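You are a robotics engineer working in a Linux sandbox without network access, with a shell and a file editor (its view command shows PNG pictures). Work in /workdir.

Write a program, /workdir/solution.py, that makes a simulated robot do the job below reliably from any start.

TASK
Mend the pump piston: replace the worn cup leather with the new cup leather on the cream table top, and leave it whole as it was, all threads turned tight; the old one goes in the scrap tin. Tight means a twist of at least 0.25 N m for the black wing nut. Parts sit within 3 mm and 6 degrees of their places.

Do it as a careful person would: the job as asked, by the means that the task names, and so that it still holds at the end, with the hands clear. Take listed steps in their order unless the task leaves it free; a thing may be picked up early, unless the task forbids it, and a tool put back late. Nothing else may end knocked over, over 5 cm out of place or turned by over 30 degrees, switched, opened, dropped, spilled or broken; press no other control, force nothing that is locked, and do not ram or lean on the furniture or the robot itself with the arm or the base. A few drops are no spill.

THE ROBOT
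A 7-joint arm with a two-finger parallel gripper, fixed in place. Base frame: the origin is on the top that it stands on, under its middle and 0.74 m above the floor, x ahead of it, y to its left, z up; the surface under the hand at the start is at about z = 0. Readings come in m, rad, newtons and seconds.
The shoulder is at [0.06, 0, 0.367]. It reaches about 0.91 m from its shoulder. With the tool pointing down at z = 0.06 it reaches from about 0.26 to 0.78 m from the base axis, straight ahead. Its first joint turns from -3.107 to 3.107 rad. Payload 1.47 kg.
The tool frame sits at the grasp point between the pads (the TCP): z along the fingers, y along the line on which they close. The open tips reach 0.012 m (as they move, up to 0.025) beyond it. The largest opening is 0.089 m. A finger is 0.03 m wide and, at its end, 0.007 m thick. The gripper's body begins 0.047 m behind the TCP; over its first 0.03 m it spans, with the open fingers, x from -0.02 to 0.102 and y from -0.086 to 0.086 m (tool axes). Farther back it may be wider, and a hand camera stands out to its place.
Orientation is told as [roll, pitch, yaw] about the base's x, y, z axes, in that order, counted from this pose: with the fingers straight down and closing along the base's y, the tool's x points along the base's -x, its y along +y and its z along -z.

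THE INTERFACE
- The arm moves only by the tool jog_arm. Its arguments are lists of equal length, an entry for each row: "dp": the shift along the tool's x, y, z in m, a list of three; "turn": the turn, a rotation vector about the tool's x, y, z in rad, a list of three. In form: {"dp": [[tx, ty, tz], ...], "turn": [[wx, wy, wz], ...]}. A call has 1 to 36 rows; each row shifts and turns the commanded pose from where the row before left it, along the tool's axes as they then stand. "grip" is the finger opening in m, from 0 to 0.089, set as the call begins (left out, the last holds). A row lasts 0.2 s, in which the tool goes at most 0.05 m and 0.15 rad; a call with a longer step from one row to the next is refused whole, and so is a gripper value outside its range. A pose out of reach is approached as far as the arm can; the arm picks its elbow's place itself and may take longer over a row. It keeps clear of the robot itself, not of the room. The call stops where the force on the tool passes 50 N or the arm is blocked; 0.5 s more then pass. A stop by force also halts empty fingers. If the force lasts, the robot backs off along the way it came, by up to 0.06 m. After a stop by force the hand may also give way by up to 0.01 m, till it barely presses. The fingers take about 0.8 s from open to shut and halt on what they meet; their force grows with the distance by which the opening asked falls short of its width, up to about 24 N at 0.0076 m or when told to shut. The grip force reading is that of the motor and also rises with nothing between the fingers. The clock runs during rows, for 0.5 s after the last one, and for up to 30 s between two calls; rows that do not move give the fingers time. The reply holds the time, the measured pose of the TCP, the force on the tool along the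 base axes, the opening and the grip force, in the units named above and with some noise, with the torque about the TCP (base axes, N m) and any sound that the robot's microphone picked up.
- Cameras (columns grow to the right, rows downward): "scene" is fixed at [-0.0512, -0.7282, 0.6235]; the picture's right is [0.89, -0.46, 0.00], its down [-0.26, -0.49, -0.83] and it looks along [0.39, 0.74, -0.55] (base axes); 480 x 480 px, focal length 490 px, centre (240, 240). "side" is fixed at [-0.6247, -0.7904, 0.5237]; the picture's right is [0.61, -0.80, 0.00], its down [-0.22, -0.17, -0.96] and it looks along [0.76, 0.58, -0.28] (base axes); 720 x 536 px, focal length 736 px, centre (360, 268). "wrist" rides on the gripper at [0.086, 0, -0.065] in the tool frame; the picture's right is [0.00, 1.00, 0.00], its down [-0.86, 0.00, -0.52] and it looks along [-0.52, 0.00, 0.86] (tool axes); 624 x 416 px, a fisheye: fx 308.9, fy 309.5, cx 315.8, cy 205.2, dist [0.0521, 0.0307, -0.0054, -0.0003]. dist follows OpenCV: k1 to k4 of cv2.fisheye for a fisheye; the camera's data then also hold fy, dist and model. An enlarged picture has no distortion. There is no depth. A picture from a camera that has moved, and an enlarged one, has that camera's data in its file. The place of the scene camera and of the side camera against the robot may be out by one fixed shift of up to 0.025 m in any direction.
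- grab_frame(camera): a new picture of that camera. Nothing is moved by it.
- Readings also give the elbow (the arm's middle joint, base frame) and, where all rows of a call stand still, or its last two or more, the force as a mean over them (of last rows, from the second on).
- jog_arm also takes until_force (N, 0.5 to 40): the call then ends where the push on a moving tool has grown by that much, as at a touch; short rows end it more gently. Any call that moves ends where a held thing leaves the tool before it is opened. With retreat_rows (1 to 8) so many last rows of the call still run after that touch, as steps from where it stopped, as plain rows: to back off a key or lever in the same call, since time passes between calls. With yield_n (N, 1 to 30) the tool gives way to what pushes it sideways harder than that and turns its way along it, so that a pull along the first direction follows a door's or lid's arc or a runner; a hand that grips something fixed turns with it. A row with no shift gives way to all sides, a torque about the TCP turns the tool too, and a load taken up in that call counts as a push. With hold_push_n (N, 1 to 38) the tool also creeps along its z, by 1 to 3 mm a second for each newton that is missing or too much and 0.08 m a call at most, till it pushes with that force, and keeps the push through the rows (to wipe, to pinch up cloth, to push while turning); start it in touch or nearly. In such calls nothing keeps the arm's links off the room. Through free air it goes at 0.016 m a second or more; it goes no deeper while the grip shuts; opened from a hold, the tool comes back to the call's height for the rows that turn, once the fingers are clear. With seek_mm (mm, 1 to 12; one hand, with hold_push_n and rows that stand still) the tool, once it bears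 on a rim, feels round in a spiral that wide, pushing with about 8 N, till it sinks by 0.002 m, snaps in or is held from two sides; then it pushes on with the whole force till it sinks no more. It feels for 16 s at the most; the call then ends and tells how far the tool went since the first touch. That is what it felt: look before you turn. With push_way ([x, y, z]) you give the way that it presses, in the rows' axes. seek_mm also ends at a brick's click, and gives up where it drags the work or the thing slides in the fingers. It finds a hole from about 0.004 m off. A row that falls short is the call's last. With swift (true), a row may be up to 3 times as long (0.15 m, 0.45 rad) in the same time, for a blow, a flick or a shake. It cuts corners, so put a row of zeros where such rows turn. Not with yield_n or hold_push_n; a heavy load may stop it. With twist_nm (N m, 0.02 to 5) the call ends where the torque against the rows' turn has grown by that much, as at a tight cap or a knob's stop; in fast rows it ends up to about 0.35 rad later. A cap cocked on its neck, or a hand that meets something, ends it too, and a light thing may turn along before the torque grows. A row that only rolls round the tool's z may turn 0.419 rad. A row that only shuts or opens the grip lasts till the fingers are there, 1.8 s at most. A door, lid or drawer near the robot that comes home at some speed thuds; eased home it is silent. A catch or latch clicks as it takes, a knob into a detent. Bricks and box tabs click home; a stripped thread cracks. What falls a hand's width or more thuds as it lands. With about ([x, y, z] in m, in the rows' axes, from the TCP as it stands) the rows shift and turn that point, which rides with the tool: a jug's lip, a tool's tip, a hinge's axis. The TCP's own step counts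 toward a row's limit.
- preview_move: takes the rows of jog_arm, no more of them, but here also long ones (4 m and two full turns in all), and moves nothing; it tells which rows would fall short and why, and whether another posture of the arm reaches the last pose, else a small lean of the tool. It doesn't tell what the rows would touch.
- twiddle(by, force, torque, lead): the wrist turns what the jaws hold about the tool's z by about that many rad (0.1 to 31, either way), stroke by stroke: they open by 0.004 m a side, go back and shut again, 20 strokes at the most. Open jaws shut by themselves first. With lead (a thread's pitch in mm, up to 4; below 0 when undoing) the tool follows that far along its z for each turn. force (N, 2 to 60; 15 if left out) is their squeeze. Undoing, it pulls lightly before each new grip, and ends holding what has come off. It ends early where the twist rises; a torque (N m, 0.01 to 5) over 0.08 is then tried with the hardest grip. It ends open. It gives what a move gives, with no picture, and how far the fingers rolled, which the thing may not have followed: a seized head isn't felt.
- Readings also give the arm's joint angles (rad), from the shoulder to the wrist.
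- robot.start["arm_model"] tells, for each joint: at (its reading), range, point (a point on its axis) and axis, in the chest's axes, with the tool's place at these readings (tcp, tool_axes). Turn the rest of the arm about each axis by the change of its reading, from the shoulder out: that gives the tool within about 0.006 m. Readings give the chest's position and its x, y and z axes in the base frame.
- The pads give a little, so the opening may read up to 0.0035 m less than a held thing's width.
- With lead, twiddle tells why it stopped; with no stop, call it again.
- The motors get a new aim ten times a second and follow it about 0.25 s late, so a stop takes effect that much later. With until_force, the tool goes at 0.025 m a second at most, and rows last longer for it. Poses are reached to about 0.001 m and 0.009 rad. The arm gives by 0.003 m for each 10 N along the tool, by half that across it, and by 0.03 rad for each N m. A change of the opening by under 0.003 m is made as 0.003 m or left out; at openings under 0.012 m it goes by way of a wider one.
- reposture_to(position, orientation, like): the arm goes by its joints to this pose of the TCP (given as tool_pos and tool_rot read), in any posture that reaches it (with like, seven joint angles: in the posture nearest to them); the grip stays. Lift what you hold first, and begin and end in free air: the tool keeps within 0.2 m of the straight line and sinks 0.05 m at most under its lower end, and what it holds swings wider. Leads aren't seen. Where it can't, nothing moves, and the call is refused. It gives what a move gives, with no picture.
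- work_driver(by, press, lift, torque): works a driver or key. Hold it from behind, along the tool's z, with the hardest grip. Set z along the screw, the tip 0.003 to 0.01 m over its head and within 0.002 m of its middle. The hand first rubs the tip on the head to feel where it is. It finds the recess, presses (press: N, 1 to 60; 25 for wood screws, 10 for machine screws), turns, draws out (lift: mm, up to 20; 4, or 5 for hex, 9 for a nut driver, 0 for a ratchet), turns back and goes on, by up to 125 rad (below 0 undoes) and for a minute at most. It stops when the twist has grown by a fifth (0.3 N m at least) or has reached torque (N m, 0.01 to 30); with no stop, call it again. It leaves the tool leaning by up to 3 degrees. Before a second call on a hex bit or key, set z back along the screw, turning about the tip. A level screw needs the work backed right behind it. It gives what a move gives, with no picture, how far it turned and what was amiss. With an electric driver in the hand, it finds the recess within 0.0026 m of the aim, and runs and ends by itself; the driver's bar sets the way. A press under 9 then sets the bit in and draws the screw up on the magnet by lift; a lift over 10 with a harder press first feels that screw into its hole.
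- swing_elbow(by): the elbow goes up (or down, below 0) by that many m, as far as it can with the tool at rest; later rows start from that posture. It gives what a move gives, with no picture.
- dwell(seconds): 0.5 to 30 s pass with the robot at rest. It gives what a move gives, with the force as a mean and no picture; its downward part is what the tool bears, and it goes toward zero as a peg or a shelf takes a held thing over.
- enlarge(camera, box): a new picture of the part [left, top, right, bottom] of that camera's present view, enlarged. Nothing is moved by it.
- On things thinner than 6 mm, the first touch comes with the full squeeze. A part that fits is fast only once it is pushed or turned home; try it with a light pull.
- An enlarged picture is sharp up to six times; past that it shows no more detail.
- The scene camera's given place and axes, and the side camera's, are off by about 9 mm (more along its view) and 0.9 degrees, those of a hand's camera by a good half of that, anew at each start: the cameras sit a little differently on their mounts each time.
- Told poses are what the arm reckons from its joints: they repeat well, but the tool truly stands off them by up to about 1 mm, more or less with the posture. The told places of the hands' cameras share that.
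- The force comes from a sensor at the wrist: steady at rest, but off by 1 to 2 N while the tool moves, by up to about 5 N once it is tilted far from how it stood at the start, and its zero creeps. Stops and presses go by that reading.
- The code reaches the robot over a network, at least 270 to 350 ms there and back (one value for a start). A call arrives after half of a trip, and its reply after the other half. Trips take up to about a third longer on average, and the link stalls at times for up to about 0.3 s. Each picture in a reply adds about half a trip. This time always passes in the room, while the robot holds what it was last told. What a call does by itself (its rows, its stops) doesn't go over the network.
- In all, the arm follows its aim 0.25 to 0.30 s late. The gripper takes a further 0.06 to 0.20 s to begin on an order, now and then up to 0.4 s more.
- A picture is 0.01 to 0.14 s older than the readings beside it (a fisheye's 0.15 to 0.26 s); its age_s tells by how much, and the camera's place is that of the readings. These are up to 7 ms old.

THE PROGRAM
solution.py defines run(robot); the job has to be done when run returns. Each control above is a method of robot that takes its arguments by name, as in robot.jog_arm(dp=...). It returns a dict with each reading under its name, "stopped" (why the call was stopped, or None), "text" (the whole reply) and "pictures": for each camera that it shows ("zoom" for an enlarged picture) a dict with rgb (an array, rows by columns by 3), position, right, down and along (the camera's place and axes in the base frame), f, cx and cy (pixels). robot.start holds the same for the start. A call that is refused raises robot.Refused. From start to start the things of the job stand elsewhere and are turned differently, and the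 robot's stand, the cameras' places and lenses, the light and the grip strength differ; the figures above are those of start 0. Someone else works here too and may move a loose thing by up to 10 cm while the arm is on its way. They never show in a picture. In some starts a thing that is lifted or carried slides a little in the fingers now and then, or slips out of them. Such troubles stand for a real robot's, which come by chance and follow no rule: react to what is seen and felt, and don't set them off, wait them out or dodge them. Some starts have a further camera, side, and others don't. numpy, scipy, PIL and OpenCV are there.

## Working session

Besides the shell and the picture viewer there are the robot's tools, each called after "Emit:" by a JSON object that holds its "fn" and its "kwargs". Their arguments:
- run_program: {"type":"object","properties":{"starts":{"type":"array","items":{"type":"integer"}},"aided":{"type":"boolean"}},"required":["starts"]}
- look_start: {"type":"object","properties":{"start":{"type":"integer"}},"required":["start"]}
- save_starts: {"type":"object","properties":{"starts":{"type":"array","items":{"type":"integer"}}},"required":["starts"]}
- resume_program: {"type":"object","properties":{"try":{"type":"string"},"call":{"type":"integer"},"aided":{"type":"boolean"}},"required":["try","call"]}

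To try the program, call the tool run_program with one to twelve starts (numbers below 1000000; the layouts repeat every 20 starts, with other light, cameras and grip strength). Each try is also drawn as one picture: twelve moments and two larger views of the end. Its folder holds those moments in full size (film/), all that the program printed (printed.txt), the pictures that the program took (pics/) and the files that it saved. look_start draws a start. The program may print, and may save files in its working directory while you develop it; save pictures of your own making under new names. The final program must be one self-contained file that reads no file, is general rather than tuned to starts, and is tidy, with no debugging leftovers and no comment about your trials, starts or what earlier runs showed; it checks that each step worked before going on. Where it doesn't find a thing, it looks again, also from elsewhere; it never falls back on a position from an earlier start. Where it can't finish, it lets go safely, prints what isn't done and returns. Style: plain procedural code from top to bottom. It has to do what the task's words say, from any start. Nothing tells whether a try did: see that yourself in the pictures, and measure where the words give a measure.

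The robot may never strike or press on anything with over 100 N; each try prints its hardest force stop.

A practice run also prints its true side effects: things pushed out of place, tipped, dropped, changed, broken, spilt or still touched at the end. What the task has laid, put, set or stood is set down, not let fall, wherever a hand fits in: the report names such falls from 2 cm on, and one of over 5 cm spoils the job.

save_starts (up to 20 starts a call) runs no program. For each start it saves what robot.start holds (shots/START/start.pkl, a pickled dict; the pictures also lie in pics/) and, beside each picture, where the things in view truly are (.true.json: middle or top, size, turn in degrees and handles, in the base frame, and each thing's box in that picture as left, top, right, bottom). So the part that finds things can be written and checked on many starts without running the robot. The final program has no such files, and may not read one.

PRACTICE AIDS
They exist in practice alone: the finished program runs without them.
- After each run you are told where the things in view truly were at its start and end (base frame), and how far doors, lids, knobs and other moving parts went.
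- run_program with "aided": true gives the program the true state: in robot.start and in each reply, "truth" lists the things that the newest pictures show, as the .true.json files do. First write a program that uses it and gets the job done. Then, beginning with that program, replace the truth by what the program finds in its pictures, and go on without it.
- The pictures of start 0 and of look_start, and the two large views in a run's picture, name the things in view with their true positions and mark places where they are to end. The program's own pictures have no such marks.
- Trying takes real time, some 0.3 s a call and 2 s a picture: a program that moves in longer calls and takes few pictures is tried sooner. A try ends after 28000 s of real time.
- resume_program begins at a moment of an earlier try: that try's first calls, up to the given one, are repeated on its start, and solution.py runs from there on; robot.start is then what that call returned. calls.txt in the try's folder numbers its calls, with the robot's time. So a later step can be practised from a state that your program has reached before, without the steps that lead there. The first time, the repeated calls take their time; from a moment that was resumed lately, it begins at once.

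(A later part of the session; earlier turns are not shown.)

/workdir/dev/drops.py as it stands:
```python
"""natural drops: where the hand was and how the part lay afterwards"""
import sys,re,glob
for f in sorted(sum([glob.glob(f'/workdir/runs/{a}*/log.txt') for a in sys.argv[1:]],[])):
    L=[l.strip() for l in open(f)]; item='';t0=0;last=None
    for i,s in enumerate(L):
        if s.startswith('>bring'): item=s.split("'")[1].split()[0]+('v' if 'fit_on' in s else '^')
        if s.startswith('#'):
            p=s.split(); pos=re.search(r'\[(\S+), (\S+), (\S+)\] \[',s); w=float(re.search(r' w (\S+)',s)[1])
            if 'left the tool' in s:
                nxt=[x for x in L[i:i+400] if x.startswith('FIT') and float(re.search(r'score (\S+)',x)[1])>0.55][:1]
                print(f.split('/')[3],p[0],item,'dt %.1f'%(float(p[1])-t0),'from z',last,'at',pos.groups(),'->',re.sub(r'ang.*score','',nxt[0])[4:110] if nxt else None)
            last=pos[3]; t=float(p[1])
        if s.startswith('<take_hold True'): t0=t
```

Emit:
{"fn": "run_program", "kwargs": {"starts": [301,303,304,306,307,308,315,316,321,323,330,339]}}

```text
start 301: the program ran to its end; ended at 675 s after 320 calls; force stops 0; side effects: none; picture: runs/045_start301/film.png
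truly, at the start (base frame, m): valve cage middle [0.29, -0.2, 0.028], turned -90.0 degrees; cup leather middle [0.156, -0.181, 0.008], turned -114.0 degrees; brass spacer middle [0.29, -0.2, 0.057], turned -90.0 degrees; cup leather middle [0.29, -0.2, 0.077], turned -90.0 degrees; iron keeper middle [0.29, -0.2, 0.086], turned -90.0 degrees; black wing nut middle [0.29, -0.2, 0.108], turned -90.0 degrees; worn cup leather middle [0.29, -0.2, 0.048], turned -90.0 degrees; scrap tin top [0.312, 0.019, 0.004], turned -96.0 degrees; pump piston leaflet middle [0.542, -0.155, 0.133], turned -87.0 degrees; scrap tin middle [0.312, 0.019, 0.018], turned -96.0 degrees
truly, at the end (base frame, m): valve cage middle [0.289, -0.2, 0.028], turned -88.0 degrees; cup leather middle [0.29, -0.2, 0.047], turned -136.0 degrees; brass spacer middle [0.29, -0.199, 0.057], turned -69.0 degrees; cup leather middle [0.291, -0.199, 0.077], turned -95.0 degrees; iron keeper middle [0.291, -0.2, 0.086], turned -86.0 degrees; black wing nut middle [0.29, -0.2, 0.108], turned 23.0 degrees; worn cup leather middle [0.312, 0.02, 0.012], turned 62.0 degrees; scrap tin top [0.312, 0.019, 0.004], turned -96.0 degrees; pump piston leaflet middle [0.542, -0.155, 0.133], turned -87.0 degrees; scrap tin middle [0.312, 0.019, 0.018], turned -96.0 degrees
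The piston is mended.
t 675.0

start 303: the program ran to its end; ended at 696 s after 332 calls; force stops 0; side effects: none; picture: runs/045_start303/film.png
truly, at the start (base frame, m): valve cage middle [0.39, -0.1, 0.028], turned -90.0 degrees; cup leather middle [0.288, -0.109, 0.008], turned -36.0 degrees; brass spacer middle [0.39, -0.1, 0.057], turned -90.0 degrees; cup leather middle [0.39, -0.1, 0.077], turned -90.0 degrees; iron keeper middle [0.39, -0.1, 0.086], turned -90.0 degrees; black wing nut middle [0.39, -0.1, 0.108], turned -90.0 degrees; worn cup leather middle [0.39, -0.1, 0.048], turned -90.0 degrees; scrap tin top [0.335, 0.213, 0.004], turned -63.0 degrees; scrap tin middle [0.335, 0.213, 0.018], turned -63.0 degrees; pump handle middle [0.5, 0.535, 0.012], turned -90.0 degrees
truly, at the end (base frame, m): valve cage middle [0.39, -0.1, 0.028], turned -90.0 degrees; cup leather middle [0.39, -0.101, 0.047], turned -6.0 degrees; brass spacer middle [0.39, -0.101, 0.057], turned -91.0 degrees; cup leather middle [0.39, -0.101, 0.077], turned -93.0 degrees; iron keeper middle [0.391, -0.1, 0.086], turned -92.0 degrees; black wing nut middle [0.39, -0.1, 0.108], turned 48.0 degrees; worn cup leather middle [0.336, 0.213, 0.012], turned 71.0 degrees; scrap tin top [0.335, 0.213, 0.004], turned -63.0 degrees; pump piston leaflet middle [0.602, -0.066, 0.133], turned -106.0 degrees; scrap tin middle [0.335, 0.213, 0.018], turned -63.0 degrees
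The piston is mended.
t 695.6

start 304: the program ran to its end; ended at 720 s after 328 calls; force stops 0; side effects: none; picture: runs/045_start304/film.png
truly, at the start (base frame, m): valve cage middle [0.34, -0.1, 0.028], turned -90.0 degrees; cup leather middle [0.251, -0.095, 0.008], turned 167.0 degrees; brass spacer middle [0.34, -0.1, 0.057], turned -90.0 degrees; cup leather middle [0.34, -0.1, 0.077], turned -90.0 degrees; iron keeper middle [0.34, -0.1, 0.086], turned -90.0 degrees; black wing nut middle [0.34, -0.1, 0.108], turned -90.0 degrees; worn cup leather middle [0.34, -0.1, 0.048], turned -90.0 degrees; scrap tin top [0.289, 0.232, 0.004], turned -130.0 degrees; scrap tin middle [0.289, 0.232, 0.018], turned -130.0 degrees; pump handle middle [0.45, 0.535, 0.012], turned -90.0 degrees
truly, at the end (base frame, m): valve cage middle [0.34, -0.1, 0.028], turned -90.0 degrees; cup leather middle [0.341, -0.101, 0.047], turned -146.0 degrees; brass spacer middle [0.34, -0.101, 0.057], turned -95.0 degrees; cup leather middle [0.34, -0.1, 0.077], turned -91.0 degrees; iron keeper middle [0.34, -0.1, 0.086], turned -94.0 degrees; black wing nut middle [0.34, -0.1, 0.108], turned 41.0 degrees; worn cup leather middle [0.29, 0.232, 0.012], turned 4.0 degrees; scrap tin top [0.289, 0.232, 0.004], turned -130.0 degrees; pump piston leaflet middle [0.608, -0.133, 0.133], turned -85.0 degrees
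The piston is mended.
t 719.7

start 306: the program ran to its end; ended at 769 s after 357 calls; force stops 0; side effects: none; picture: runs/045_start306/film.png
truly, at the start (base frame, m): valve cage middle [0.39, -0.15, 0.028], turned -90.0 degrees; cup leather middle [0.425, -0.055, 0.008], turned -100.0 degrees; brass spacer middle [0.39, -0.15, 0.057], turned -90.0 degrees; cup leather middle [0.39, -0.15, 0.077], turned -90.0 degrees; iron keeper middle [0.39, -0.15, 0.086], turned -90.0 degrees; black wing nut middle [0.39, -0.15, 0.108], turned -90.0 degrees; worn cup leather middle [0.39, -0.15, 0.048], turned -90.0 degrees; scrap tin top [0.271, 0.211, 0.004], turned -73.0 degrees; scrap tin middle [0.271, 0.211, 0.018], turned -73.0 degrees; pump piston leaflet middle [0.62, -0.003, 0.133], turned -81.0 degrees; pump handle middle [0.5, 0.485, 0.012], turned -90.0 degrees
truly, at the end (base frame, m): valve cage middle [0.39, -0.15, 0.028], turned -90.0 degrees; cup leather middle [0.391, -0.149, 0.047], turned 69.0 degrees; brass spacer middle [0.39, -0.149, 0.057], turned -13.0 degrees; cup leather middle [0.391, -0.15, 0.077], turned -89.0 degrees; iron keeper middle [0.391, -0.15, 0.086], turned -99.0 degrees; black wing nut middle [0.39, -0.15, 0.108], turned -162.0 degrees; worn cup leather middle [0.272, 0.211, 0.012], turned 73.0 degrees; scrap tin top [0.271, 0.211, 0.004], turned -73.0 degrees; pump piston leaflet middle [0.62, -0.003, 0.133], turned -81.0 degrees
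The piston is mended.
t 769.2

start 307: the program ran to its end; ended at 791 s after 340 calls; force stops 0; side effects: none; picture: runs/045_start307/film.png
truly, at the start (base frame, m): valve cage middle [0.34, 0.35, 0.028], turned -90.0 degrees; cup leather middle [0.347, 0.252, 0.008], turned 12.0 degrees; brass spacer middle [0.34, 0.35, 0.057], turned -90.0 degrees; cup leather middle [0.34, 0.35, 0.077], turned -90.0 degrees; iron keeper middle [0.34, 0.35, 0.086], turned -90.0 degrees; black wing nut middle [0.34, 0.35, 0.108], turned -90.0 degrees; worn cup leather middle [0.34, 0.35, 0.048], turned -90.0 degrees; scrap tin top [0.225, 0.621, 0.004], turned -96.0 degrees; scrap tin middle [0.225, 0.621, 0.018], turned -96.0 degrees
truly, at the end (base frame, m): valve cage middle [0.34, 0.35, 0.028], turned -90.0 degrees; cup leather middle [0.34, 0.35, 0.047], turned 62.0 degrees; brass spacer middle [0.34, 0.35, 0.057], turned -93.0 degrees; cup leather middle [0.339, 0.35, 0.077], turned -93.0 degrees; iron keeper middle [0.34, 0.351, 0.086], turned -84.0 degrees; black wing nut middle [0.34, 0.35, 0.108], turned 101.0 degrees; worn cup leather middle [0.223, 0.621, 0.012], turned -40.0 degrees; scrap tin top [0.225, 0.621, 0.004], turned -96.0 degrees; pump piston leaflet middle [0.571, 0.419, 0.133], turned -87.0 degrees; scrap tin middle [0.225, 0.621, 0.018], turned -96.0 degrees
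The piston is mended.
t 790.3

start 308: the program ran to its end; ended at 736 s after 340 calls; force stops 0; side effects: none; picture: runs/045_start308/film.png
truly, at the start (base frame, m): valve cage middle [0.29, -0.15, 0.028], turned -90.0 degrees; cup leather middle [0.153, -0.319, 0.008], turned -43.0 degrees; brass spacer middle [0.29, -0.15, 0.057], turned -90.0 degrees; cup leather middle [0.29, -0.15, 0.077], turned -90.0 degrees; iron keeper middle [0.29, -0.15, 0.086], turned -90.0 degrees; black wing nut middle [0.29, -0.15, 0.108], turned -90.0 degrees; worn cup leather middle [0.29, -0.15, 0.048], turned -90.0 degrees; scrap tin top [0.289, 0.106, 0.004], turned -86.0 degrees; scrap tin middle [0.289, 0.106, 0.018], turned -86.0 degrees; pump piston leaflet middle [0.518, -0.076, 0.133], turned -73.0 degrees
truly, at the end (base frame, m): valve cage middle [0.29, -0.15, 0.028], turned -90.0 degrees; cup leather middle [0.29, -0.15, 0.047], turned -91.0 degrees; brass spacer middle [0.291, -0.15, 0.057], turned -79.0 degrees; cup leather middle [0.29, -0.15, 0.077], turned -89.0 degrees; iron keeper middle [0.291, -0.15, 0.086], turned -85.0 degrees; black wing nut middle [0.29, -0.15, 0.108], turned 12.0 degrees; worn cup leather middle [0.289, 0.105, 0.012], turned 67.0 degrees; scrap tin top [0.289, 0.106, 0.004], turned -86.0 degrees; pump piston leaflet middle [0.518, -0.076, 0.133], turned -73.0 degrees; scrap tin middle [0.289, 0.106, 0.018], turned -86.0 degrees
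The piston is mended.
t 735.4

start 315: the program ran to its end; ended at 762 s after 354 calls; force stops 0; side effects: none; picture: runs/045_start315/film.png
truly, at the start (base frame, m): valve cage middle [0.39, -0.25, 0.028], turned -90.0 degrees; cup leather middle [0.162, -0.314, 0.008], turned -111.0 degrees; brass spacer middle [0.39, -0.25, 0.057], turned -90.0 degrees; cup leather middle [0.39, -0.25, 0.077], turned -90.0 degrees; iron keeper middle [0.39, -0.25, 0.086], turned -90.0 degrees; black wing nut middle [0.39, -0.25, 0.108], turned -90.0 degrees; worn cup leather middle [0.39, -0.25, 0.048], turned -90.0 degrees; scrap tin top [0.351, 0.021, 0.004], turned -65.0 degrees; pump piston leaflet middle [0.599, -0.021, 0.133], turned -94.0 degrees; scrap tin middle [0.351, 0.021, 0.018], turned -65.0 degrees
truly, at the end (base frame, m): valve cage middle [0.39, -0.25, 0.028], turned -90.0 degrees; cup leather middle [0.39, -0.249, 0.047], turned -164.0 degrees; brass spacer middle [0.39, -0.25, 0.057], turned -56.0 degrees; cup leather middle [0.391, -0.249, 0.077], turned -91.0 degrees; iron keeper middle [0.391, -0.251, 0.086], turned -112.0 degrees; black wing nut middle [0.39, -0.25, 0.108], turned 23.0 degrees; worn cup leather middle [0.352, 0.021, 0.012], turned 32.0 degrees; scrap tin top [0.351, 0.021, 0.004], turned -65.0 degrees; pump piston leaflet middle [0.599, -0.021, 0.133], turned -94.0 degrees; scrap tin middle [0.351, 0.021, 0.018], turned -65.0 degrees
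The piston is mended.
t 762.0

start 316: the program ran to its end; ended at 737 s after 335 calls; force stops 0; side effects: none; picture: runs/045_start316/film.png
truly, at the start (base frame, m): valve cage middle [0.3, -0.39, 0.028], turned -180.0 degrees; cup leather middle [0.151, -0.382, 0.008], turned -145.0 degrees; brass spacer middle [0.3, -0.39, 0.057], turned -180.0 degrees; cup leather middle [0.3, -0.39, 0.077], turned -180.0 degrees; iron keeper middle [0.3, -0.39, 0.086], turned -180.0 degrees; black wing nut middle [0.3, -0.39, 0.108], turned -180.0 degrees; worn cup leather middle [0.3, -0.39, 0.048], turned -180.0 degrees; scrap tin top [0.633, -0.351, 0.004], turned -151.0 degrees; tallow pot middle [-0.13, -0.39, 0.031], turned 180.0 degrees; pump piston leaflet middle [0.366, -0.595, 0.133], turned 171.0 degrees; pump barrel middle [-0.1, -0.69, 0.13], turned 180.0 degrees
truly, at the end (base frame, m): valve cage middle [0.3, -0.39, 0.028], turned -180.0 degrees; cup leather middle [0.301, -0.39, 0.047], turned 169.0 degrees; brass spacer middle [0.3, -0.391, 0.057], turned 179.0 degrees; cup leather middle [0.3, -0.39, 0.077], turned 179.0 degrees; iron keeper middle [0.3, -0.391, 0.086], turned 113.0 degrees; black wing nut middle [0.3, -0.39, 0.108], turned -178.0 degrees; worn cup leather middle [0.634, -0.351, 0.012], turned -66.0 degrees; scrap tin top [0.633, -0.351, 0.004], turned -151.0 degrees; pump piston leaflet middle [0.366, -0.595, 0.133], turned 171.0 degrees
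The piston is mended.
t 736.4

start 321: the program ran to its end; ended at 728 s after 326 calls; force stops 0; side effects: none; picture: runs/045_start321/film.png
truly, at the start (base frame, m): valve cage middle [0.29, -0.2, 0.028], turned -90.0 degrees; cup leather middle [0.156, -0.181, 0.008], turned -114.0 degrees; brass spacer middle [0.29, -0.2, 0.057], turned -90.0 degrees; cup leather middle [0.29, -0.2, 0.077], turned -90.0 degrees; iron keeper middle [0.29, -0.2, 0.086], turned -90.0 degrees; black wing nut middle [0.29, -0.2, 0.108], turned -90.0 degrees; worn cup leather middle [0.29, -0.2, 0.048], turned -90.0 degrees; scrap tin top [0.312, 0.019, 0.004], turned -96.0 degrees; scrap tin middle [0.312, 0.019, 0.018], turned -96.0 degrees
truly, at the end (base frame, m): valve cage middle [0.29, -0.2, 0.028], turned -90.0 degrees; cup leather middle [0.29, -0.2, 0.047], turned -133.0 degrees; brass spacer middle [0.29, -0.201, 0.057], turned -88.0 degrees; cup leather middle [0.29, -0.2, 0.077], turned -96.0 degrees; iron keeper middle [0.291, -0.201, 0.086], turned -86.0 degrees; black wing nut middle [0.29, -0.2, 0.108], turned 23.0 degrees; worn cup leather middle [0.311, 0.018, 0.012], turned 62.0 degrees; scrap tin top [0.312, 0.019, 0.004], turned -96.0 degrees; pump piston leaflet middle [0.542, -0.155, 0.133], turned -87.0 degrees; scrap tin middle [0.312, 0.019, 0.018], turned -96.0 degrees
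The piston is mended.
t 727.7

start 323: the program ran to its end; ended at 701 s after 313 calls; force stops 0; side effects: none; picture: runs/045_start323/film.png
truly, at the start (base frame, m): valve cage middle [0.39, -0.1, 0.028], turned -90.0 degrees; cup leather middle [0.288, -0.109, 0.008], turned -36.0 degrees; brass spacer middle [0.39, -0.1, 0.057], turned -90.0 degrees; cup leather middle [0.39, -0.1, 0.077], turned -90.0 degrees; iron keeper middle [0.39, -0.1, 0.086], turned -90.0 degrees; black wing nut middle [0.39, -0.1, 0.108], turned -90.0 degrees; worn cup leather middle [0.39, -0.1, 0.048], turned -90.0 degrees; scrap tin top [0.335, 0.213, 0.004], turned -63.0 degrees; pump piston leaflet middle [0.602, -0.066, 0.133], turned -106.0 degrees; scrap tin middle [0.335, 0.213, 0.018], turned -63.0 degrees
truly, at the end (base frame, m): valve cage middle [0.39, -0.1, 0.028], turned -90.0 degrees; cup leather middle [0.39, -0.1, 0.047], turned -5.0 degrees; brass spacer middle [0.391, -0.1, 0.057], turned -84.0 degrees; cup leather middle [0.39, -0.1, 0.077], turned -95.0 degrees; iron keeper middle [0.389, -0.1, 0.086], turned -92.0 degrees; black wing nut middle [0.39, -0.1, 0.108], turned 32.0 degrees; worn cup leather middle [0.336, 0.213, 0.012], turned 70.0 degrees; scrap tin top [0.335, 0.213, 0.004], turned -63.0 degrees; pump piston leaflet middle [0.602, -0.066, 0.133], turned -106.0 degrees; scrap tin middle [0.335, 0.213, 0.018], turned -63.0 degrees
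The piston is mended.
t 700.8

start 330: the program ran to its end; ended at 696 s after 331 calls; force stops 0; side effects: none; picture: runs/045_start330/film.png
truly, at the start (base frame, m): valve cage middle [0.4, -0.39, 0.028], turned -180.0 degrees; cup leather middle [0.3, -0.366, 0.008], turned 83.0 degrees; brass spacer middle [0.4, -0.39, 0.057], turned -180.0 degrees; cup leather middle [0.4, -0.39, 0.077], turned -180.0 degrees; iron keeper middle [0.4, -0.39, 0.086], turned -180.0 degrees; black wing nut middle [0.4, -0.39, 0.108], turned -180.0 degrees; worn cup leather middle [0.4, -0.39, 0.048], turned -180.0 degrees; scrap tin top [0.633, -0.266, 0.004], turned -155.0 degrees; scrap tin middle [0.633, -0.266, 0.018], turned -155.0 degrees; pump piston leaflet middle [0.491, -0.628, 0.133], turned 177.0 degrees
truly, at the end (base frame, m): valve cage middle [0.4, -0.39, 0.028], turned 180.0 degrees; cup leather middle [0.401, -0.39, 0.047], turned 113.0 degrees; brass spacer middle [0.401, -0.39, 0.057], turned 179.0 degrees; cup leather middle [0.401, -0.39, 0.077], turned -180.0 degrees; iron keeper middle [0.4, -0.391, 0.086], turned 176.0 degrees; black wing nut middle [0.4, -0.39, 0.108], turned -166.0 degrees; worn cup leather middle [0.634, -0.264, 0.012], turned -82.0 degrees; scrap tin top [0.633, -0.266, 0.004], turned -155.0 degrees; pump piston leaflet middle [0.491, -0.628, 0.133], turned 177.0 degrees; scrap tin middle [0.633, -0.266, 0.018], turned -155.0 degrees
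The piston is mended.
t 695.7

start 339: the program ran to its end; ended at 674 s after 319 calls; force stops 0; side effects: none; picture: runs/045_start339/film.png
truly, at the start (base frame, m): valve cage middle [0.29, -0.25, 0.028], turned -90.0 degrees; cup leather middle [0.24, -0.432, 0.008], turned 115.0 degrees; brass spacer middle [0.29, -0.25, 0.057], turned -90.0 degrees; cup leather middle [0.29, -0.25, 0.077], turned -90.0 degrees; iron keeper middle [0.29, -0.25, 0.086], turned -90.0 degrees; black wing nut middle [0.29, -0.25, 0.108], turned -90.0 degrees; worn cup leather middle [0.29, -0.25, 0.048], turned -90.0 degrees; scrap tin top [0.217, 0.085, 0.004], turned -63.0 degrees; pump piston leaflet middle [0.522, -0.244, 0.133], turned -98.0 degrees
truly, at the end (base frame, m): valve cage middle [0.29, -0.25, 0.028], turned -90.0 degrees; cup leather middle [0.291, -0.25, 0.047], turned 45.0 degrees; brass spacer middle [0.291, -0.249, 0.057], turned -93.0 degrees; cup leather middle [0.291, -0.25, 0.077], turned -108.0 degrees; iron keeper middle [0.291, -0.249, 0.086], turned -104.0 degrees; black wing nut middle [0.29, -0.25, 0.108], turned 13.0 degrees; worn cup leather middle [0.219, 0.086, 0.012], turned 50.0 degrees; scrap tin top [0.217, 0.085, 0.004], turned -63.0 degrees; pump piston leaflet middle [0.522, -0.244, 0.133], turned -98.0 degrees
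The piston is mended.
t 673.9
```

```bash
cd /workdir && python3 dev/summ.py 045; python3 dev/drops.py 045; grep -c REFUSED runs/045*/log.txt | grep -v ':0'; grep -n "until_force': 10.*STOP" runs/045*/log.txt | cut -c1-260; for d in runs/045*; do echo $d; grep tighten $d/log.txt | tail -4 | cut -c1-250; done | head -30
```

```text
045_start301 seeks 3 |  
045_start303 seeks 6 |  
045_start304 seeks 4 |  
045_start306 seeks 4 | #122 DROP iron^; #122 heard: thud; #123 !set_down iron^; #123 !park iron^; #264 !pick_up wingv; #267 !look_at wingv 
045_start307 seeks 4 | #102 DROP wing^; #102 heard: thud; #103 !set_down wing^; #103 !park wing^; #220 slid brassv x3 z-1 a0.00 
045_start308 seeks 3 | #25 short; #246 DROP ironv 
045_start315 seeks 4 | #209 DROP brassv; #217 DROP brassv; #260 !pick_up ironv; #263 !look_at ironv 
045_start316 seeks 1 | #231 DROP ironv; #231 heard: thud; #231 !slide_onto_rod ironv; #233 !look_at ironv 
045_start321 seeks 7 |  
045_start323 seeks 4 |  
045_start330 seeks 3 |  
045_start339 seeks 1 |  
045_start306 #122 iron^ dt 6.3 from z 0.1798 at ('0.4045', '-0.3217', '0.082') -> #127 [0.4042, -0.312, 0.012] tilt 0.00  0.77
045_start307 #102 wing^ dt 8.1 from z 0.1797 at ('0.2157', '0.312', '0.1792') -> #118 [0.3784, 0.4962, 0.0095] tilt 0.00  0.85
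045_start308 #246 ironv dt 1.7 from z 0.0363 at ('0.4147', '-0.3653', '0.1589') -> #251 [0.4156, -0.3664, 0.012] tilt 0.00  0.77
045_start315 #209 brassv dt 1.8 from z 0.0371 at ('0.5474', '-0.3334', '0.1797') -> #212 [0.5516, -0.3247, 0.013] tilt 0.00  0.92
045_start315 #217 brassv dt 1.7 from z 0.0366 at ('0.552', '-0.3253', '0.1487') -> #222 [0.5493, -0.3218, 0.013] tilt 0.00  0.91
045_start316 #231 ironv dt 4.3 from z 0.1796 at ('0.3693', '-0.3784', '0.1793') -> #238 [0.4136, -0.3726, 0.012] tilt 0.00  0.74
runs/045_start303/log.txt:1
runs/045_start301
    >tighten []
    <tighten True 
runs/045_start303
    >tighten []
    <tighten True 
runs/045_start304
    >tighten []
    <tighten True 
runs/045_start306
    >tighten []
    <tighten True 
runs/045_start307
    >tighten []
    <tighten True 
runs/045_start308
    >tighten []
    <tighten True 
runs/045_start315
    >tighten []
    <tighten True 
runs/045_start316
    >tighten []
    <tighten True 
runs/045_start321
    >tighten []
    <tighten True 
runs/045_start323
    >tighten []
    <tighten True 
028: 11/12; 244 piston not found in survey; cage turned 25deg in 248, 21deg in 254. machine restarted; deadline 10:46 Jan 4
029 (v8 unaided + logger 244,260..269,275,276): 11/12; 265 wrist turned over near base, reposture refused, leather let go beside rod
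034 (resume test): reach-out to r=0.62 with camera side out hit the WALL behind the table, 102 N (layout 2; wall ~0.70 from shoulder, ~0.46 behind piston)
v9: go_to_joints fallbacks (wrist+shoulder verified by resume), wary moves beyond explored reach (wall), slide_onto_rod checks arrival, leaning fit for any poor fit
```

View /workdir/runs/045_start306/film.png

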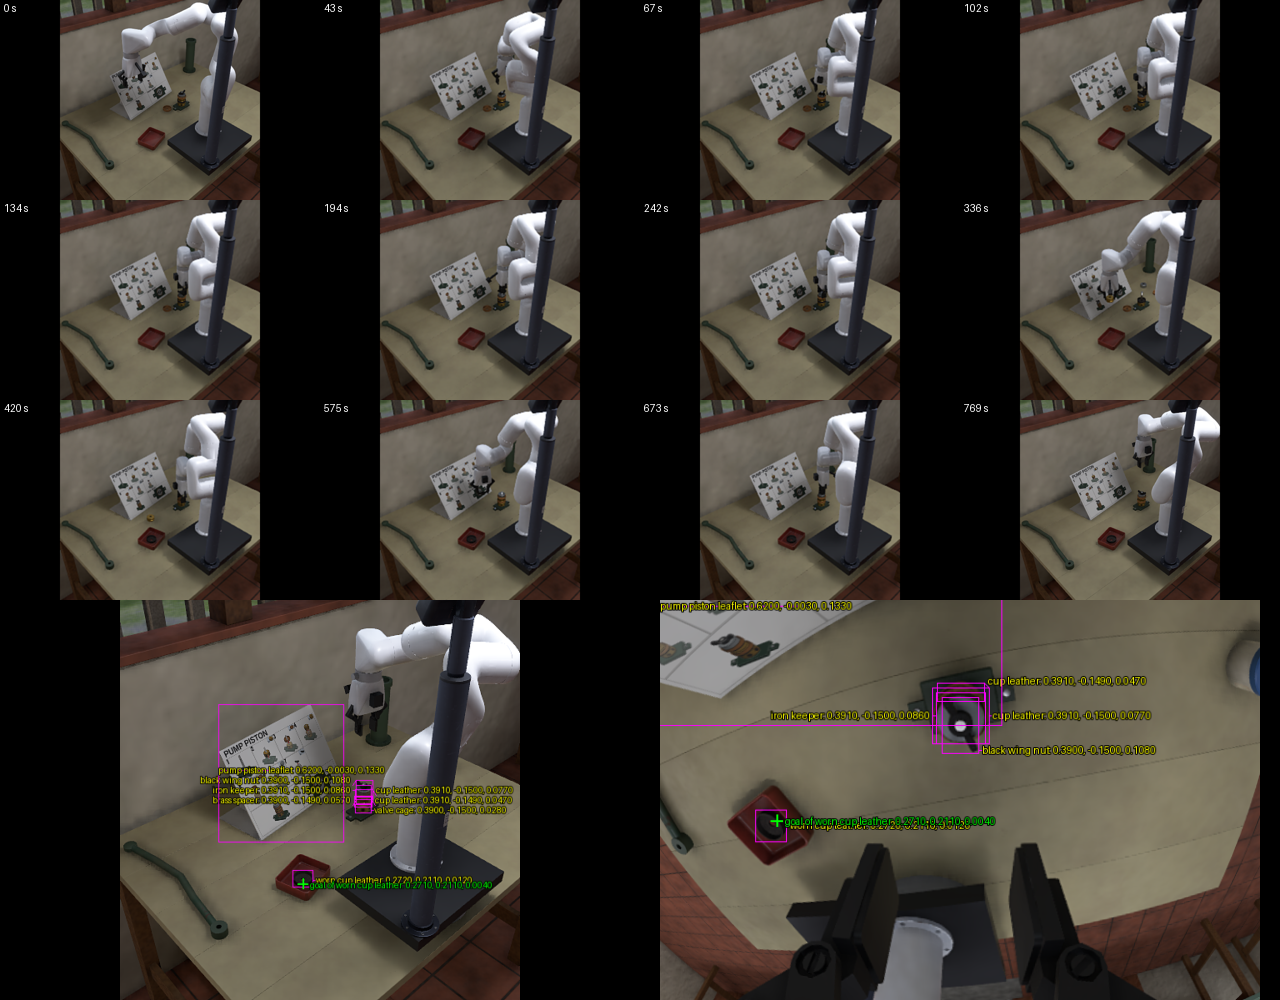

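```bash
cd /workdir; grep -n -B6 -A8 REFUSED runs/045_start303/log.txt | cut -c1-300; for d in runs/045* runs/044*; do echo -n "$d "; grep -A40 '>tighten' $d/log.txt | grep -B3 '<tighten' | head -1 | cut -c1-220; done
```

```text
176-  >park []
177-    >free_spot []
178-    <free_spot [0.3161, -0.2386, 0.0] 
179-    >set_down [[0.3161, -0.2386, 0.0]]
180-      #104 220.8 5  [0.3905, -0.0988, 0.3203] [-0.004, 0.0, -1.864] F [-0.2, -0.1, -0.5] M 0.01 w 0.0213 q [-2.5, 0.6, 2.3, 2.4, -0.5, 1.2, -1.2] 
181-      #105 222.7 5  [0.4628, -0.1209, 0.42] [0.0, 0.0, -1.93] F [-0.2, 0.0, -0.5] M 0.01 w 0.0213 q [-2.3, 0.4, 2.2, 2.0, -0.3, 1.4, -1.3] 
182:      REFUSED reposture_to {'position': [0.46, -0.12, 0.42], 'orientation': [-0.0, -0.0, -1.93], 'like': [-0.29, -0.2, 0.0, 2.0, 0.0, 1.34, -1.5]} it found no way there; nothing moved
183-      #106 226.6 0  [0.4988, -0.1323, 0.4022] [-0.459, -0.033, -1.923] F [0.1, 0.2, -0.9] M 0.03 w 0.0213 q [-0.3, 0.4, 0.0, 1.3, -0.0, 1.9, -1.5] 
184-      #107 228.3 0  [0.4625, -0.1213, 0.4158] [-0.004, 0.0, -1.93] F [0.1, -0.1, -0.3] M 0.01 w 0.0213 q [-0.3, -0.2, 0.0, 2.0, 0.0, 1.3, -1.5] 
185-      #108 232.7 17  [0.3163, -0.2378, 0.1799] [-0.002, 0.002, 2.386] F [-0.1, 0.0, -0.5] M 0.01 w 0.0213 q [-0.7, -0.1, -0.1, 2.7, -0.0, 0.6, 0.0] 
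186-      #109 234.4 4  [0.3163, -0.2385, 0.0716] [-0.001, 0.0, 2.395] F [0.1, 0.1, -0.2] M 0.02 w 0.0213 q [-0.7, 0.3, -0.1, 2.7, 0.1, 0.2, -0.1] 
187-      #110 237.5 13 {'until_force': 4} [0.3164, -0.2386, 0.0283] [-0.001, -0.002, 2.395] F [-0.3, -0.3, 1.1] M 0.02 w 0.0213 q [-0.7, 0.4, -0.0, 2.6, 0.1, 0.1, -0.1] STOP stopped in row 11: the force on the tool changed by as much as was asked; the commanded pose now lies on the r
188-      #111 239.1 2 {'grip': 0.042} [0.3164, -0.2386, 0.0282] [-0.001, -0.002, 2.395] F [-0.31, -0.1, 0.32] M 0.02 w 0.0429 q [-0.7, 0.4, -0.0, 2.6, 0.1, 0.1, -0.1] 
189-      #112 241.0 5  [0.3166, -0.2381, 0.1797] [-0.001, -0.002, 2.395] F [-0.1, 0.0, 0.0] M 0.01 w 0.0429 q [-0.6, -0.1, -0.1, 2.7, -0.0, 0.6, 0.0] 
190-    <set_down True 
runs/045_start301       #315 668.4 1  [0.2904, -0.1999, 0.1254] [0.002, -0.002, 3.068] F [-0.7, -1.7, 0.2] M 0.7 w 0.0221 q [-0.4, -0.1, -0.3, 2.8, -0.1, 0.4, -0.6] 
runs/045_start303       #326 688.8 1  [0.3901, -0.0995, 0.1254] [0.002, -0.005, -2.778] F [-0.5, -0.5, 0.1] M 0.76 w 0.0219 q [-0.1, 0.0, -0.1, 2.7, 0.0, 0.4, -0.7] 
runs/045_start304       #323 712.6 1  [0.3413, -0.0995, 0.1258] [0.002, -0.009, -2.913] F [-1.0, -1.4, 0.3] M 0.77 w 0.0224 q [0.0, -0.1, -0.4, 2.9, -0.1, 0.4, -0.5] 
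runs/045_start306       #352 762.4 1  [0.3906, -0.1495, 0.1261] [0.005, -0.001, 2.967] F [-1.6, -0.7, 0.0] M 0.93 w 0.0224 q [0.1, 0.1, -0.5, 2.6, 0.1, 0.4, -0.3] 
runs/045_start307       #335 783.0 1  [0.3395, 0.3505, 0.1253] [0.002, 0.002, -1.868] F [0.1, -0.5, -0.3] M 0.72 w 0.0224 q [0.8, 0.3, 0.1, 2.3, -0.0, 0.5, -0.3] 
runs/045_start308       #335 728.3 1  [0.2901, -0.1498, 0.1251] [0.003, -0.003, 2.873] F [-0.3, -1.0, 1.4] M 0.74 w 0.0224 q [-0.5, -0.2, -0.0, 2.9, -0.0, 0.4, -0.3] 
runs/045_start315       #349 755.1 1  [0.3908, -0.2496, 0.126] [0.004, 0.002, 3.053] F [-0.9, -1.5, 0.2] M 0.83 w 0.0226 q [-0.4, 0.2, -0.2, 2.5, 0.1, 0.5, -0.6] 
runs/045_start316       #330 729.5 1  [0.3002, -0.3901, 0.1251] [0.003, -0.005, 2.691] F [-1.1, -0.3, 0.9] M 0.81 w 0.0224 q [-0.6, 0.3, -0.4, 2.3, 0.2, 0.5, -0.7] 
runs/045_start321       #321 720.9 1  [0.2907, -0.1996, 0.126] [0.002, -0.003, 3.063] F [-0.3, -0.1, 0.0] M 0.8 w 0.0224 q [-0.3, -0.1, -0.4, 2.8, -0.1, 0.4, -0.6] 
runs/045_start323       #308 693.7 1  [0.3901, -0.0994, 0.1255] [0.002, 0.0, -3.066] F [-0.4, 0.0, 0.2] M 0.79 w 0.0224 q [-0.2, 0.0, -0.1, 2.7, 0.0, 0.4, -0.4] 
runs/045_start330       #326 688.7 1  [0.4004, -0.391, 0.1249] [0.003, 0.0, 2.9] F [-1.0, -0.9, 0.5] M 0.84 w 0.0219 q [-0.7, 0.5, -0.1, 2.0, 0.1, 0.6, -0.7] 
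runs/045_start339       #313 665.6 1  [0.2903, -0.2496, 0.1261] [-0.002, -0.004, 2.896] F [-0.2, -1.1, 0.1] M 0.79 w 0.0221 q [0.8, -0.4, -1.7, 2.7, -0.8, 0.5, -0.0] 
runs/044_start265       #336 734.8 1  [0.3399, 0.3506, 0.126] [-0.004, 0.002, -1.744] F [0.4, -1.5, 0.1] M 0.78 w 0.0224 q [0.7, 0.3, 0.2, 2.3, -0.1, 0.5, -0.4] 
runs/044_start270       #329 717.2 1  [0.4003, -0.3898, 0.1257] [0.0, -0.004, 2.878] F [-1.2, 0.1, 0.7] M 0.76 w 0.0224 q [-0.7, 0.5, -0.2, 2.0, 0.1, 0.6, -0.7] 
runs/044_start271       #337 784.2 1  [0.3009, -0.3898, 0.1257] [0.002, 0.0, 2.845] F [-0.4, 0.1, 0.3] M 0.74 w 0.022 q [-0.9, 0.3, -0.1, 2.3, 0.1, 0.5, -0.8] 
runs/044_start272       #315 724.3 1  [0.2998, -0.3901, 0.1254] [0.002, 0.0, 2.506] F [-1.0, -1.1, 0.2] M 0.74 w 0.0221 q [-0.6, 0.3, -0.4, 2.3, 0.2, 0.5, -0.6] 
runs/044_start273       #328 737.7 1  [0.4009, -0.3905, 0.126] [0.002, 0.005, 2.597] F [-0.8, -1.0, -0.1] M 0.9 w 0.0224 q [-0.5, 0.5, -0.3, 2.0, 0.2, 0.6, -0.5] 
runs/044_start274       #333 765.8 1  [0.629, -0.0773, 0.1255] [0.0, -0.004, -2.672] F [-1.2, -1.0, -0.2] M 0.78 w 0.022 q [0.1, 0.6, -0.3, 1.8, 0.3, 0.8, -0.8] 
runs/044_start277       #351 792.7 1  [0.3899, -0.0996, 0.1252] [0.002, -0.002, -2.792] F [-0.3, -0.2, 0.5] M 0.72 w 0.0224 q [-0.2, 0.0, -0.1, 2.7, 0.0, 0.4, -0.6] 
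runs/044_start278       #320 703.2 1  [0.3506, -0.3391, 0.1255] [0.0, 0.002, 2.867] F [-0.7, -0.1, 0.3] M 0.92 w 0.0224 q [-1.4, 0.3, 0.5, 2.3, -0.3, 0.5, -0.4] 
runs/044_start279       #377 807.5 1  [0.2901, -0.25, 0.1251] [-0.005, -0.002, 2.483] F [0.6, 0.4, 0.2] M 0.83 w 0.0224 q [0.8, -0.3, -1.7, 2.7, -0.7, 0.5, 0.3] 
runs/044_start280       #337 746.8 1  [0.3402, -0.2501, 0.1257] [0.003, 0.0, 2.995] F [-1.1, -0.9, 0.1] M 0.85 w 0.0224 q [-0.7, 0.1, -0.1, 2.6, 0.0, 0.4, -0.6] 
runs/044_start282       #327 739.7 1  [0.1349, -0.2752, 0.126] [0.005, -0.002, 2.457] F [-0.4, -0.4, -0.5] M 0.85 w 0.0225 q [-1.0, -0.1, -0.3, 2.9, -0.1, 0.4, -0.5] 
runs/044_start289       #340 800.2 1  [0.5586, 0.0072, 0.1252] [0.001, 0.0, -2.543] F [-0.2, 0.0, 0.5] M 0.82 w 0.0223 q [0.1, 0.4, -0.0, 2.1, 0.0, 0.6, -0.6] 
```

```bash
cd /workdir && cat dev/logger.py
```

```text
# ================= development logging =================
import pickle as _pk, traceback as _tb, time as _tm
_L = []
_N = [0]
def _log(*a):
    with open('log.txt', 'a') as f: f.write(' '.join(str(x) for x in a) + '\n')
def _r(x, k=4):
    if isinstance(x, SimpleNamespace): return x.name
    if isinstance(x, (float, np.floating)): return round(float(x), k)
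    if isinstance(x, np.ndarray): return np.round(x, k).tolist() if x.size < 10 else '...'
    if isinstance(x, (list, tuple)): return [_r(v, k) for v in x] if len(x) < 8 else '...'
    if isinstance(x, dict): return 'pic'
    if callable(x): return getattr(x, '__name__', 'f')
    return x
class _Robot:
    def __init__(s, r): s._r = r; s.start = r.start; s.Refused = r.Refused
    def __getattr__(s, n):
        def call(**kw):
            _N[0] += 1
            try: r = getattr(s._r, n)(**kw)
            except s._r.Refused as e:
                _N[0] -= 1; _log('      REFUSED', n, {k: _r(v, 2) for k, v in kw.items()}, str(e)[:400]); raise
            if r.get('pictures'):
                for p in r['pictures'].values(): p['_n'] = _N[0]; p['_truth'] = r.get('truth'); p['_hand'] = st.hand.name if st.hand else None
            else:
                snd = [l[:200] for l in r['text'].split('\n') if 'sound' in l or 'heard' in l or ('short' in l and not r['stopped'])]
                _log('      #%d' % _N[0], r.get('time'), len(kw.get('dp', [])), {k: _r(v, 3) for k, v in kw.items() if k not in ('dp', 'turn', 'push_way', 'like', 'position', 'orientation')} or '', r['tool_pos'], r['tool_rot'], 'F', r.get('mean force', r['force']), 'M', r['ft_torque'][2], 'w', r['gripper_width'], 'q', np.round(r['joint angles'], 1).tolist(), ('STOP ' + r['stopped'][:110]) if r['stopped'] else '', *snd)
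            return r
        return call
_D = [0]
def _trace(name):
    f = globals()[name]
    def g(*a, **k):
        _log('  ' * _D[0] + '>' + name, _r(list(a)))
        _D[0] += 1
        try: out = f(*a, **k)
        finally: _D[0] -= 1
        _log('  ' * _D[0] + '<' + name, _r(out), ('foot %s lean %.3f' % (_r(st.grip_middle), level_lean())) if name in ('check_grip', 'take_hold') and st.hand else '')
        return out
    g.__name__ = name
    globals()[name] = g
for _n in _TRACED:
    if _n in globals(): _trace(_n)
_fit = fit
def _keep(pic): return {k: v for k, v in pic.items() if k not in ('rgb', 'edges')}
def fit(pic, thing, axes, guess, spans, pivot=UP, angles=(0.0,)):
    t = _tm.process_time()
    out = _fit(pic, thing, axes, guess, spans, pivot, angles)
    tr = [x for x in pic.get('_truth') or [] if 'leaflet' not in x['name']]
    c = lambda x: np.array(x.get('centre', x.get('top')))
    near = sorted(tr, key=lambda x: np.linalg.norm(c(x) - out[0]))[:1]
    tl = np.arccos(np.clip(axes[2, 2], -1, 1))
    if out[2] > 0.35 or tl < 0.05: _log('  ' * _D[0] + 'FIT #%d' % pic['_n'], _r(out[0]), 'tilt %.2f ang %.3f score %.2f' % (tl, *out[1:]), *[(x['name'], c(x).tolist(), x.get('yaw'), x.get('tilt')) for x in near])
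    _L.append(dict(pic=_keep(pic), name=thing.name, lying=axes, guess=guess, spans=spans, axis=pivot, angles=angles, out=out, mount=st.mount.copy(), pos=st.pos, axes=st.axes, opening=st.opening))
    if not pic.get('_saved'): cv2.imwrite('p_%03d.png' % pic['_n'], pic['rgb'][:, :, ::-1]); pic['_saved'] = 1
    return out
_picture = picture
def picture():
    pic = _picture()
    _L.append(dict(pic={k: v for k, v in pic.items() if k != 'rgb'}, mount=st.mount.copy(), pos=st.pos, axes=st.axes))
    cv2.imwrite('p_%03d.png' % pic['_n'], pic['rgb'][:, :, ::-1])
    return pic
_run = run
def run(robot):
    try: _run(_Robot(robot))
    except Exception: print(_tb.format_exc()[-900:])
    _pk.dump(dict(fits=_L, table=getattr(st, 'table', None), rod=getattr(st, 'rod', None), mount=st.mount), open('fits.pkl', 'wb'))
    print('t', st.reply['time'])
```

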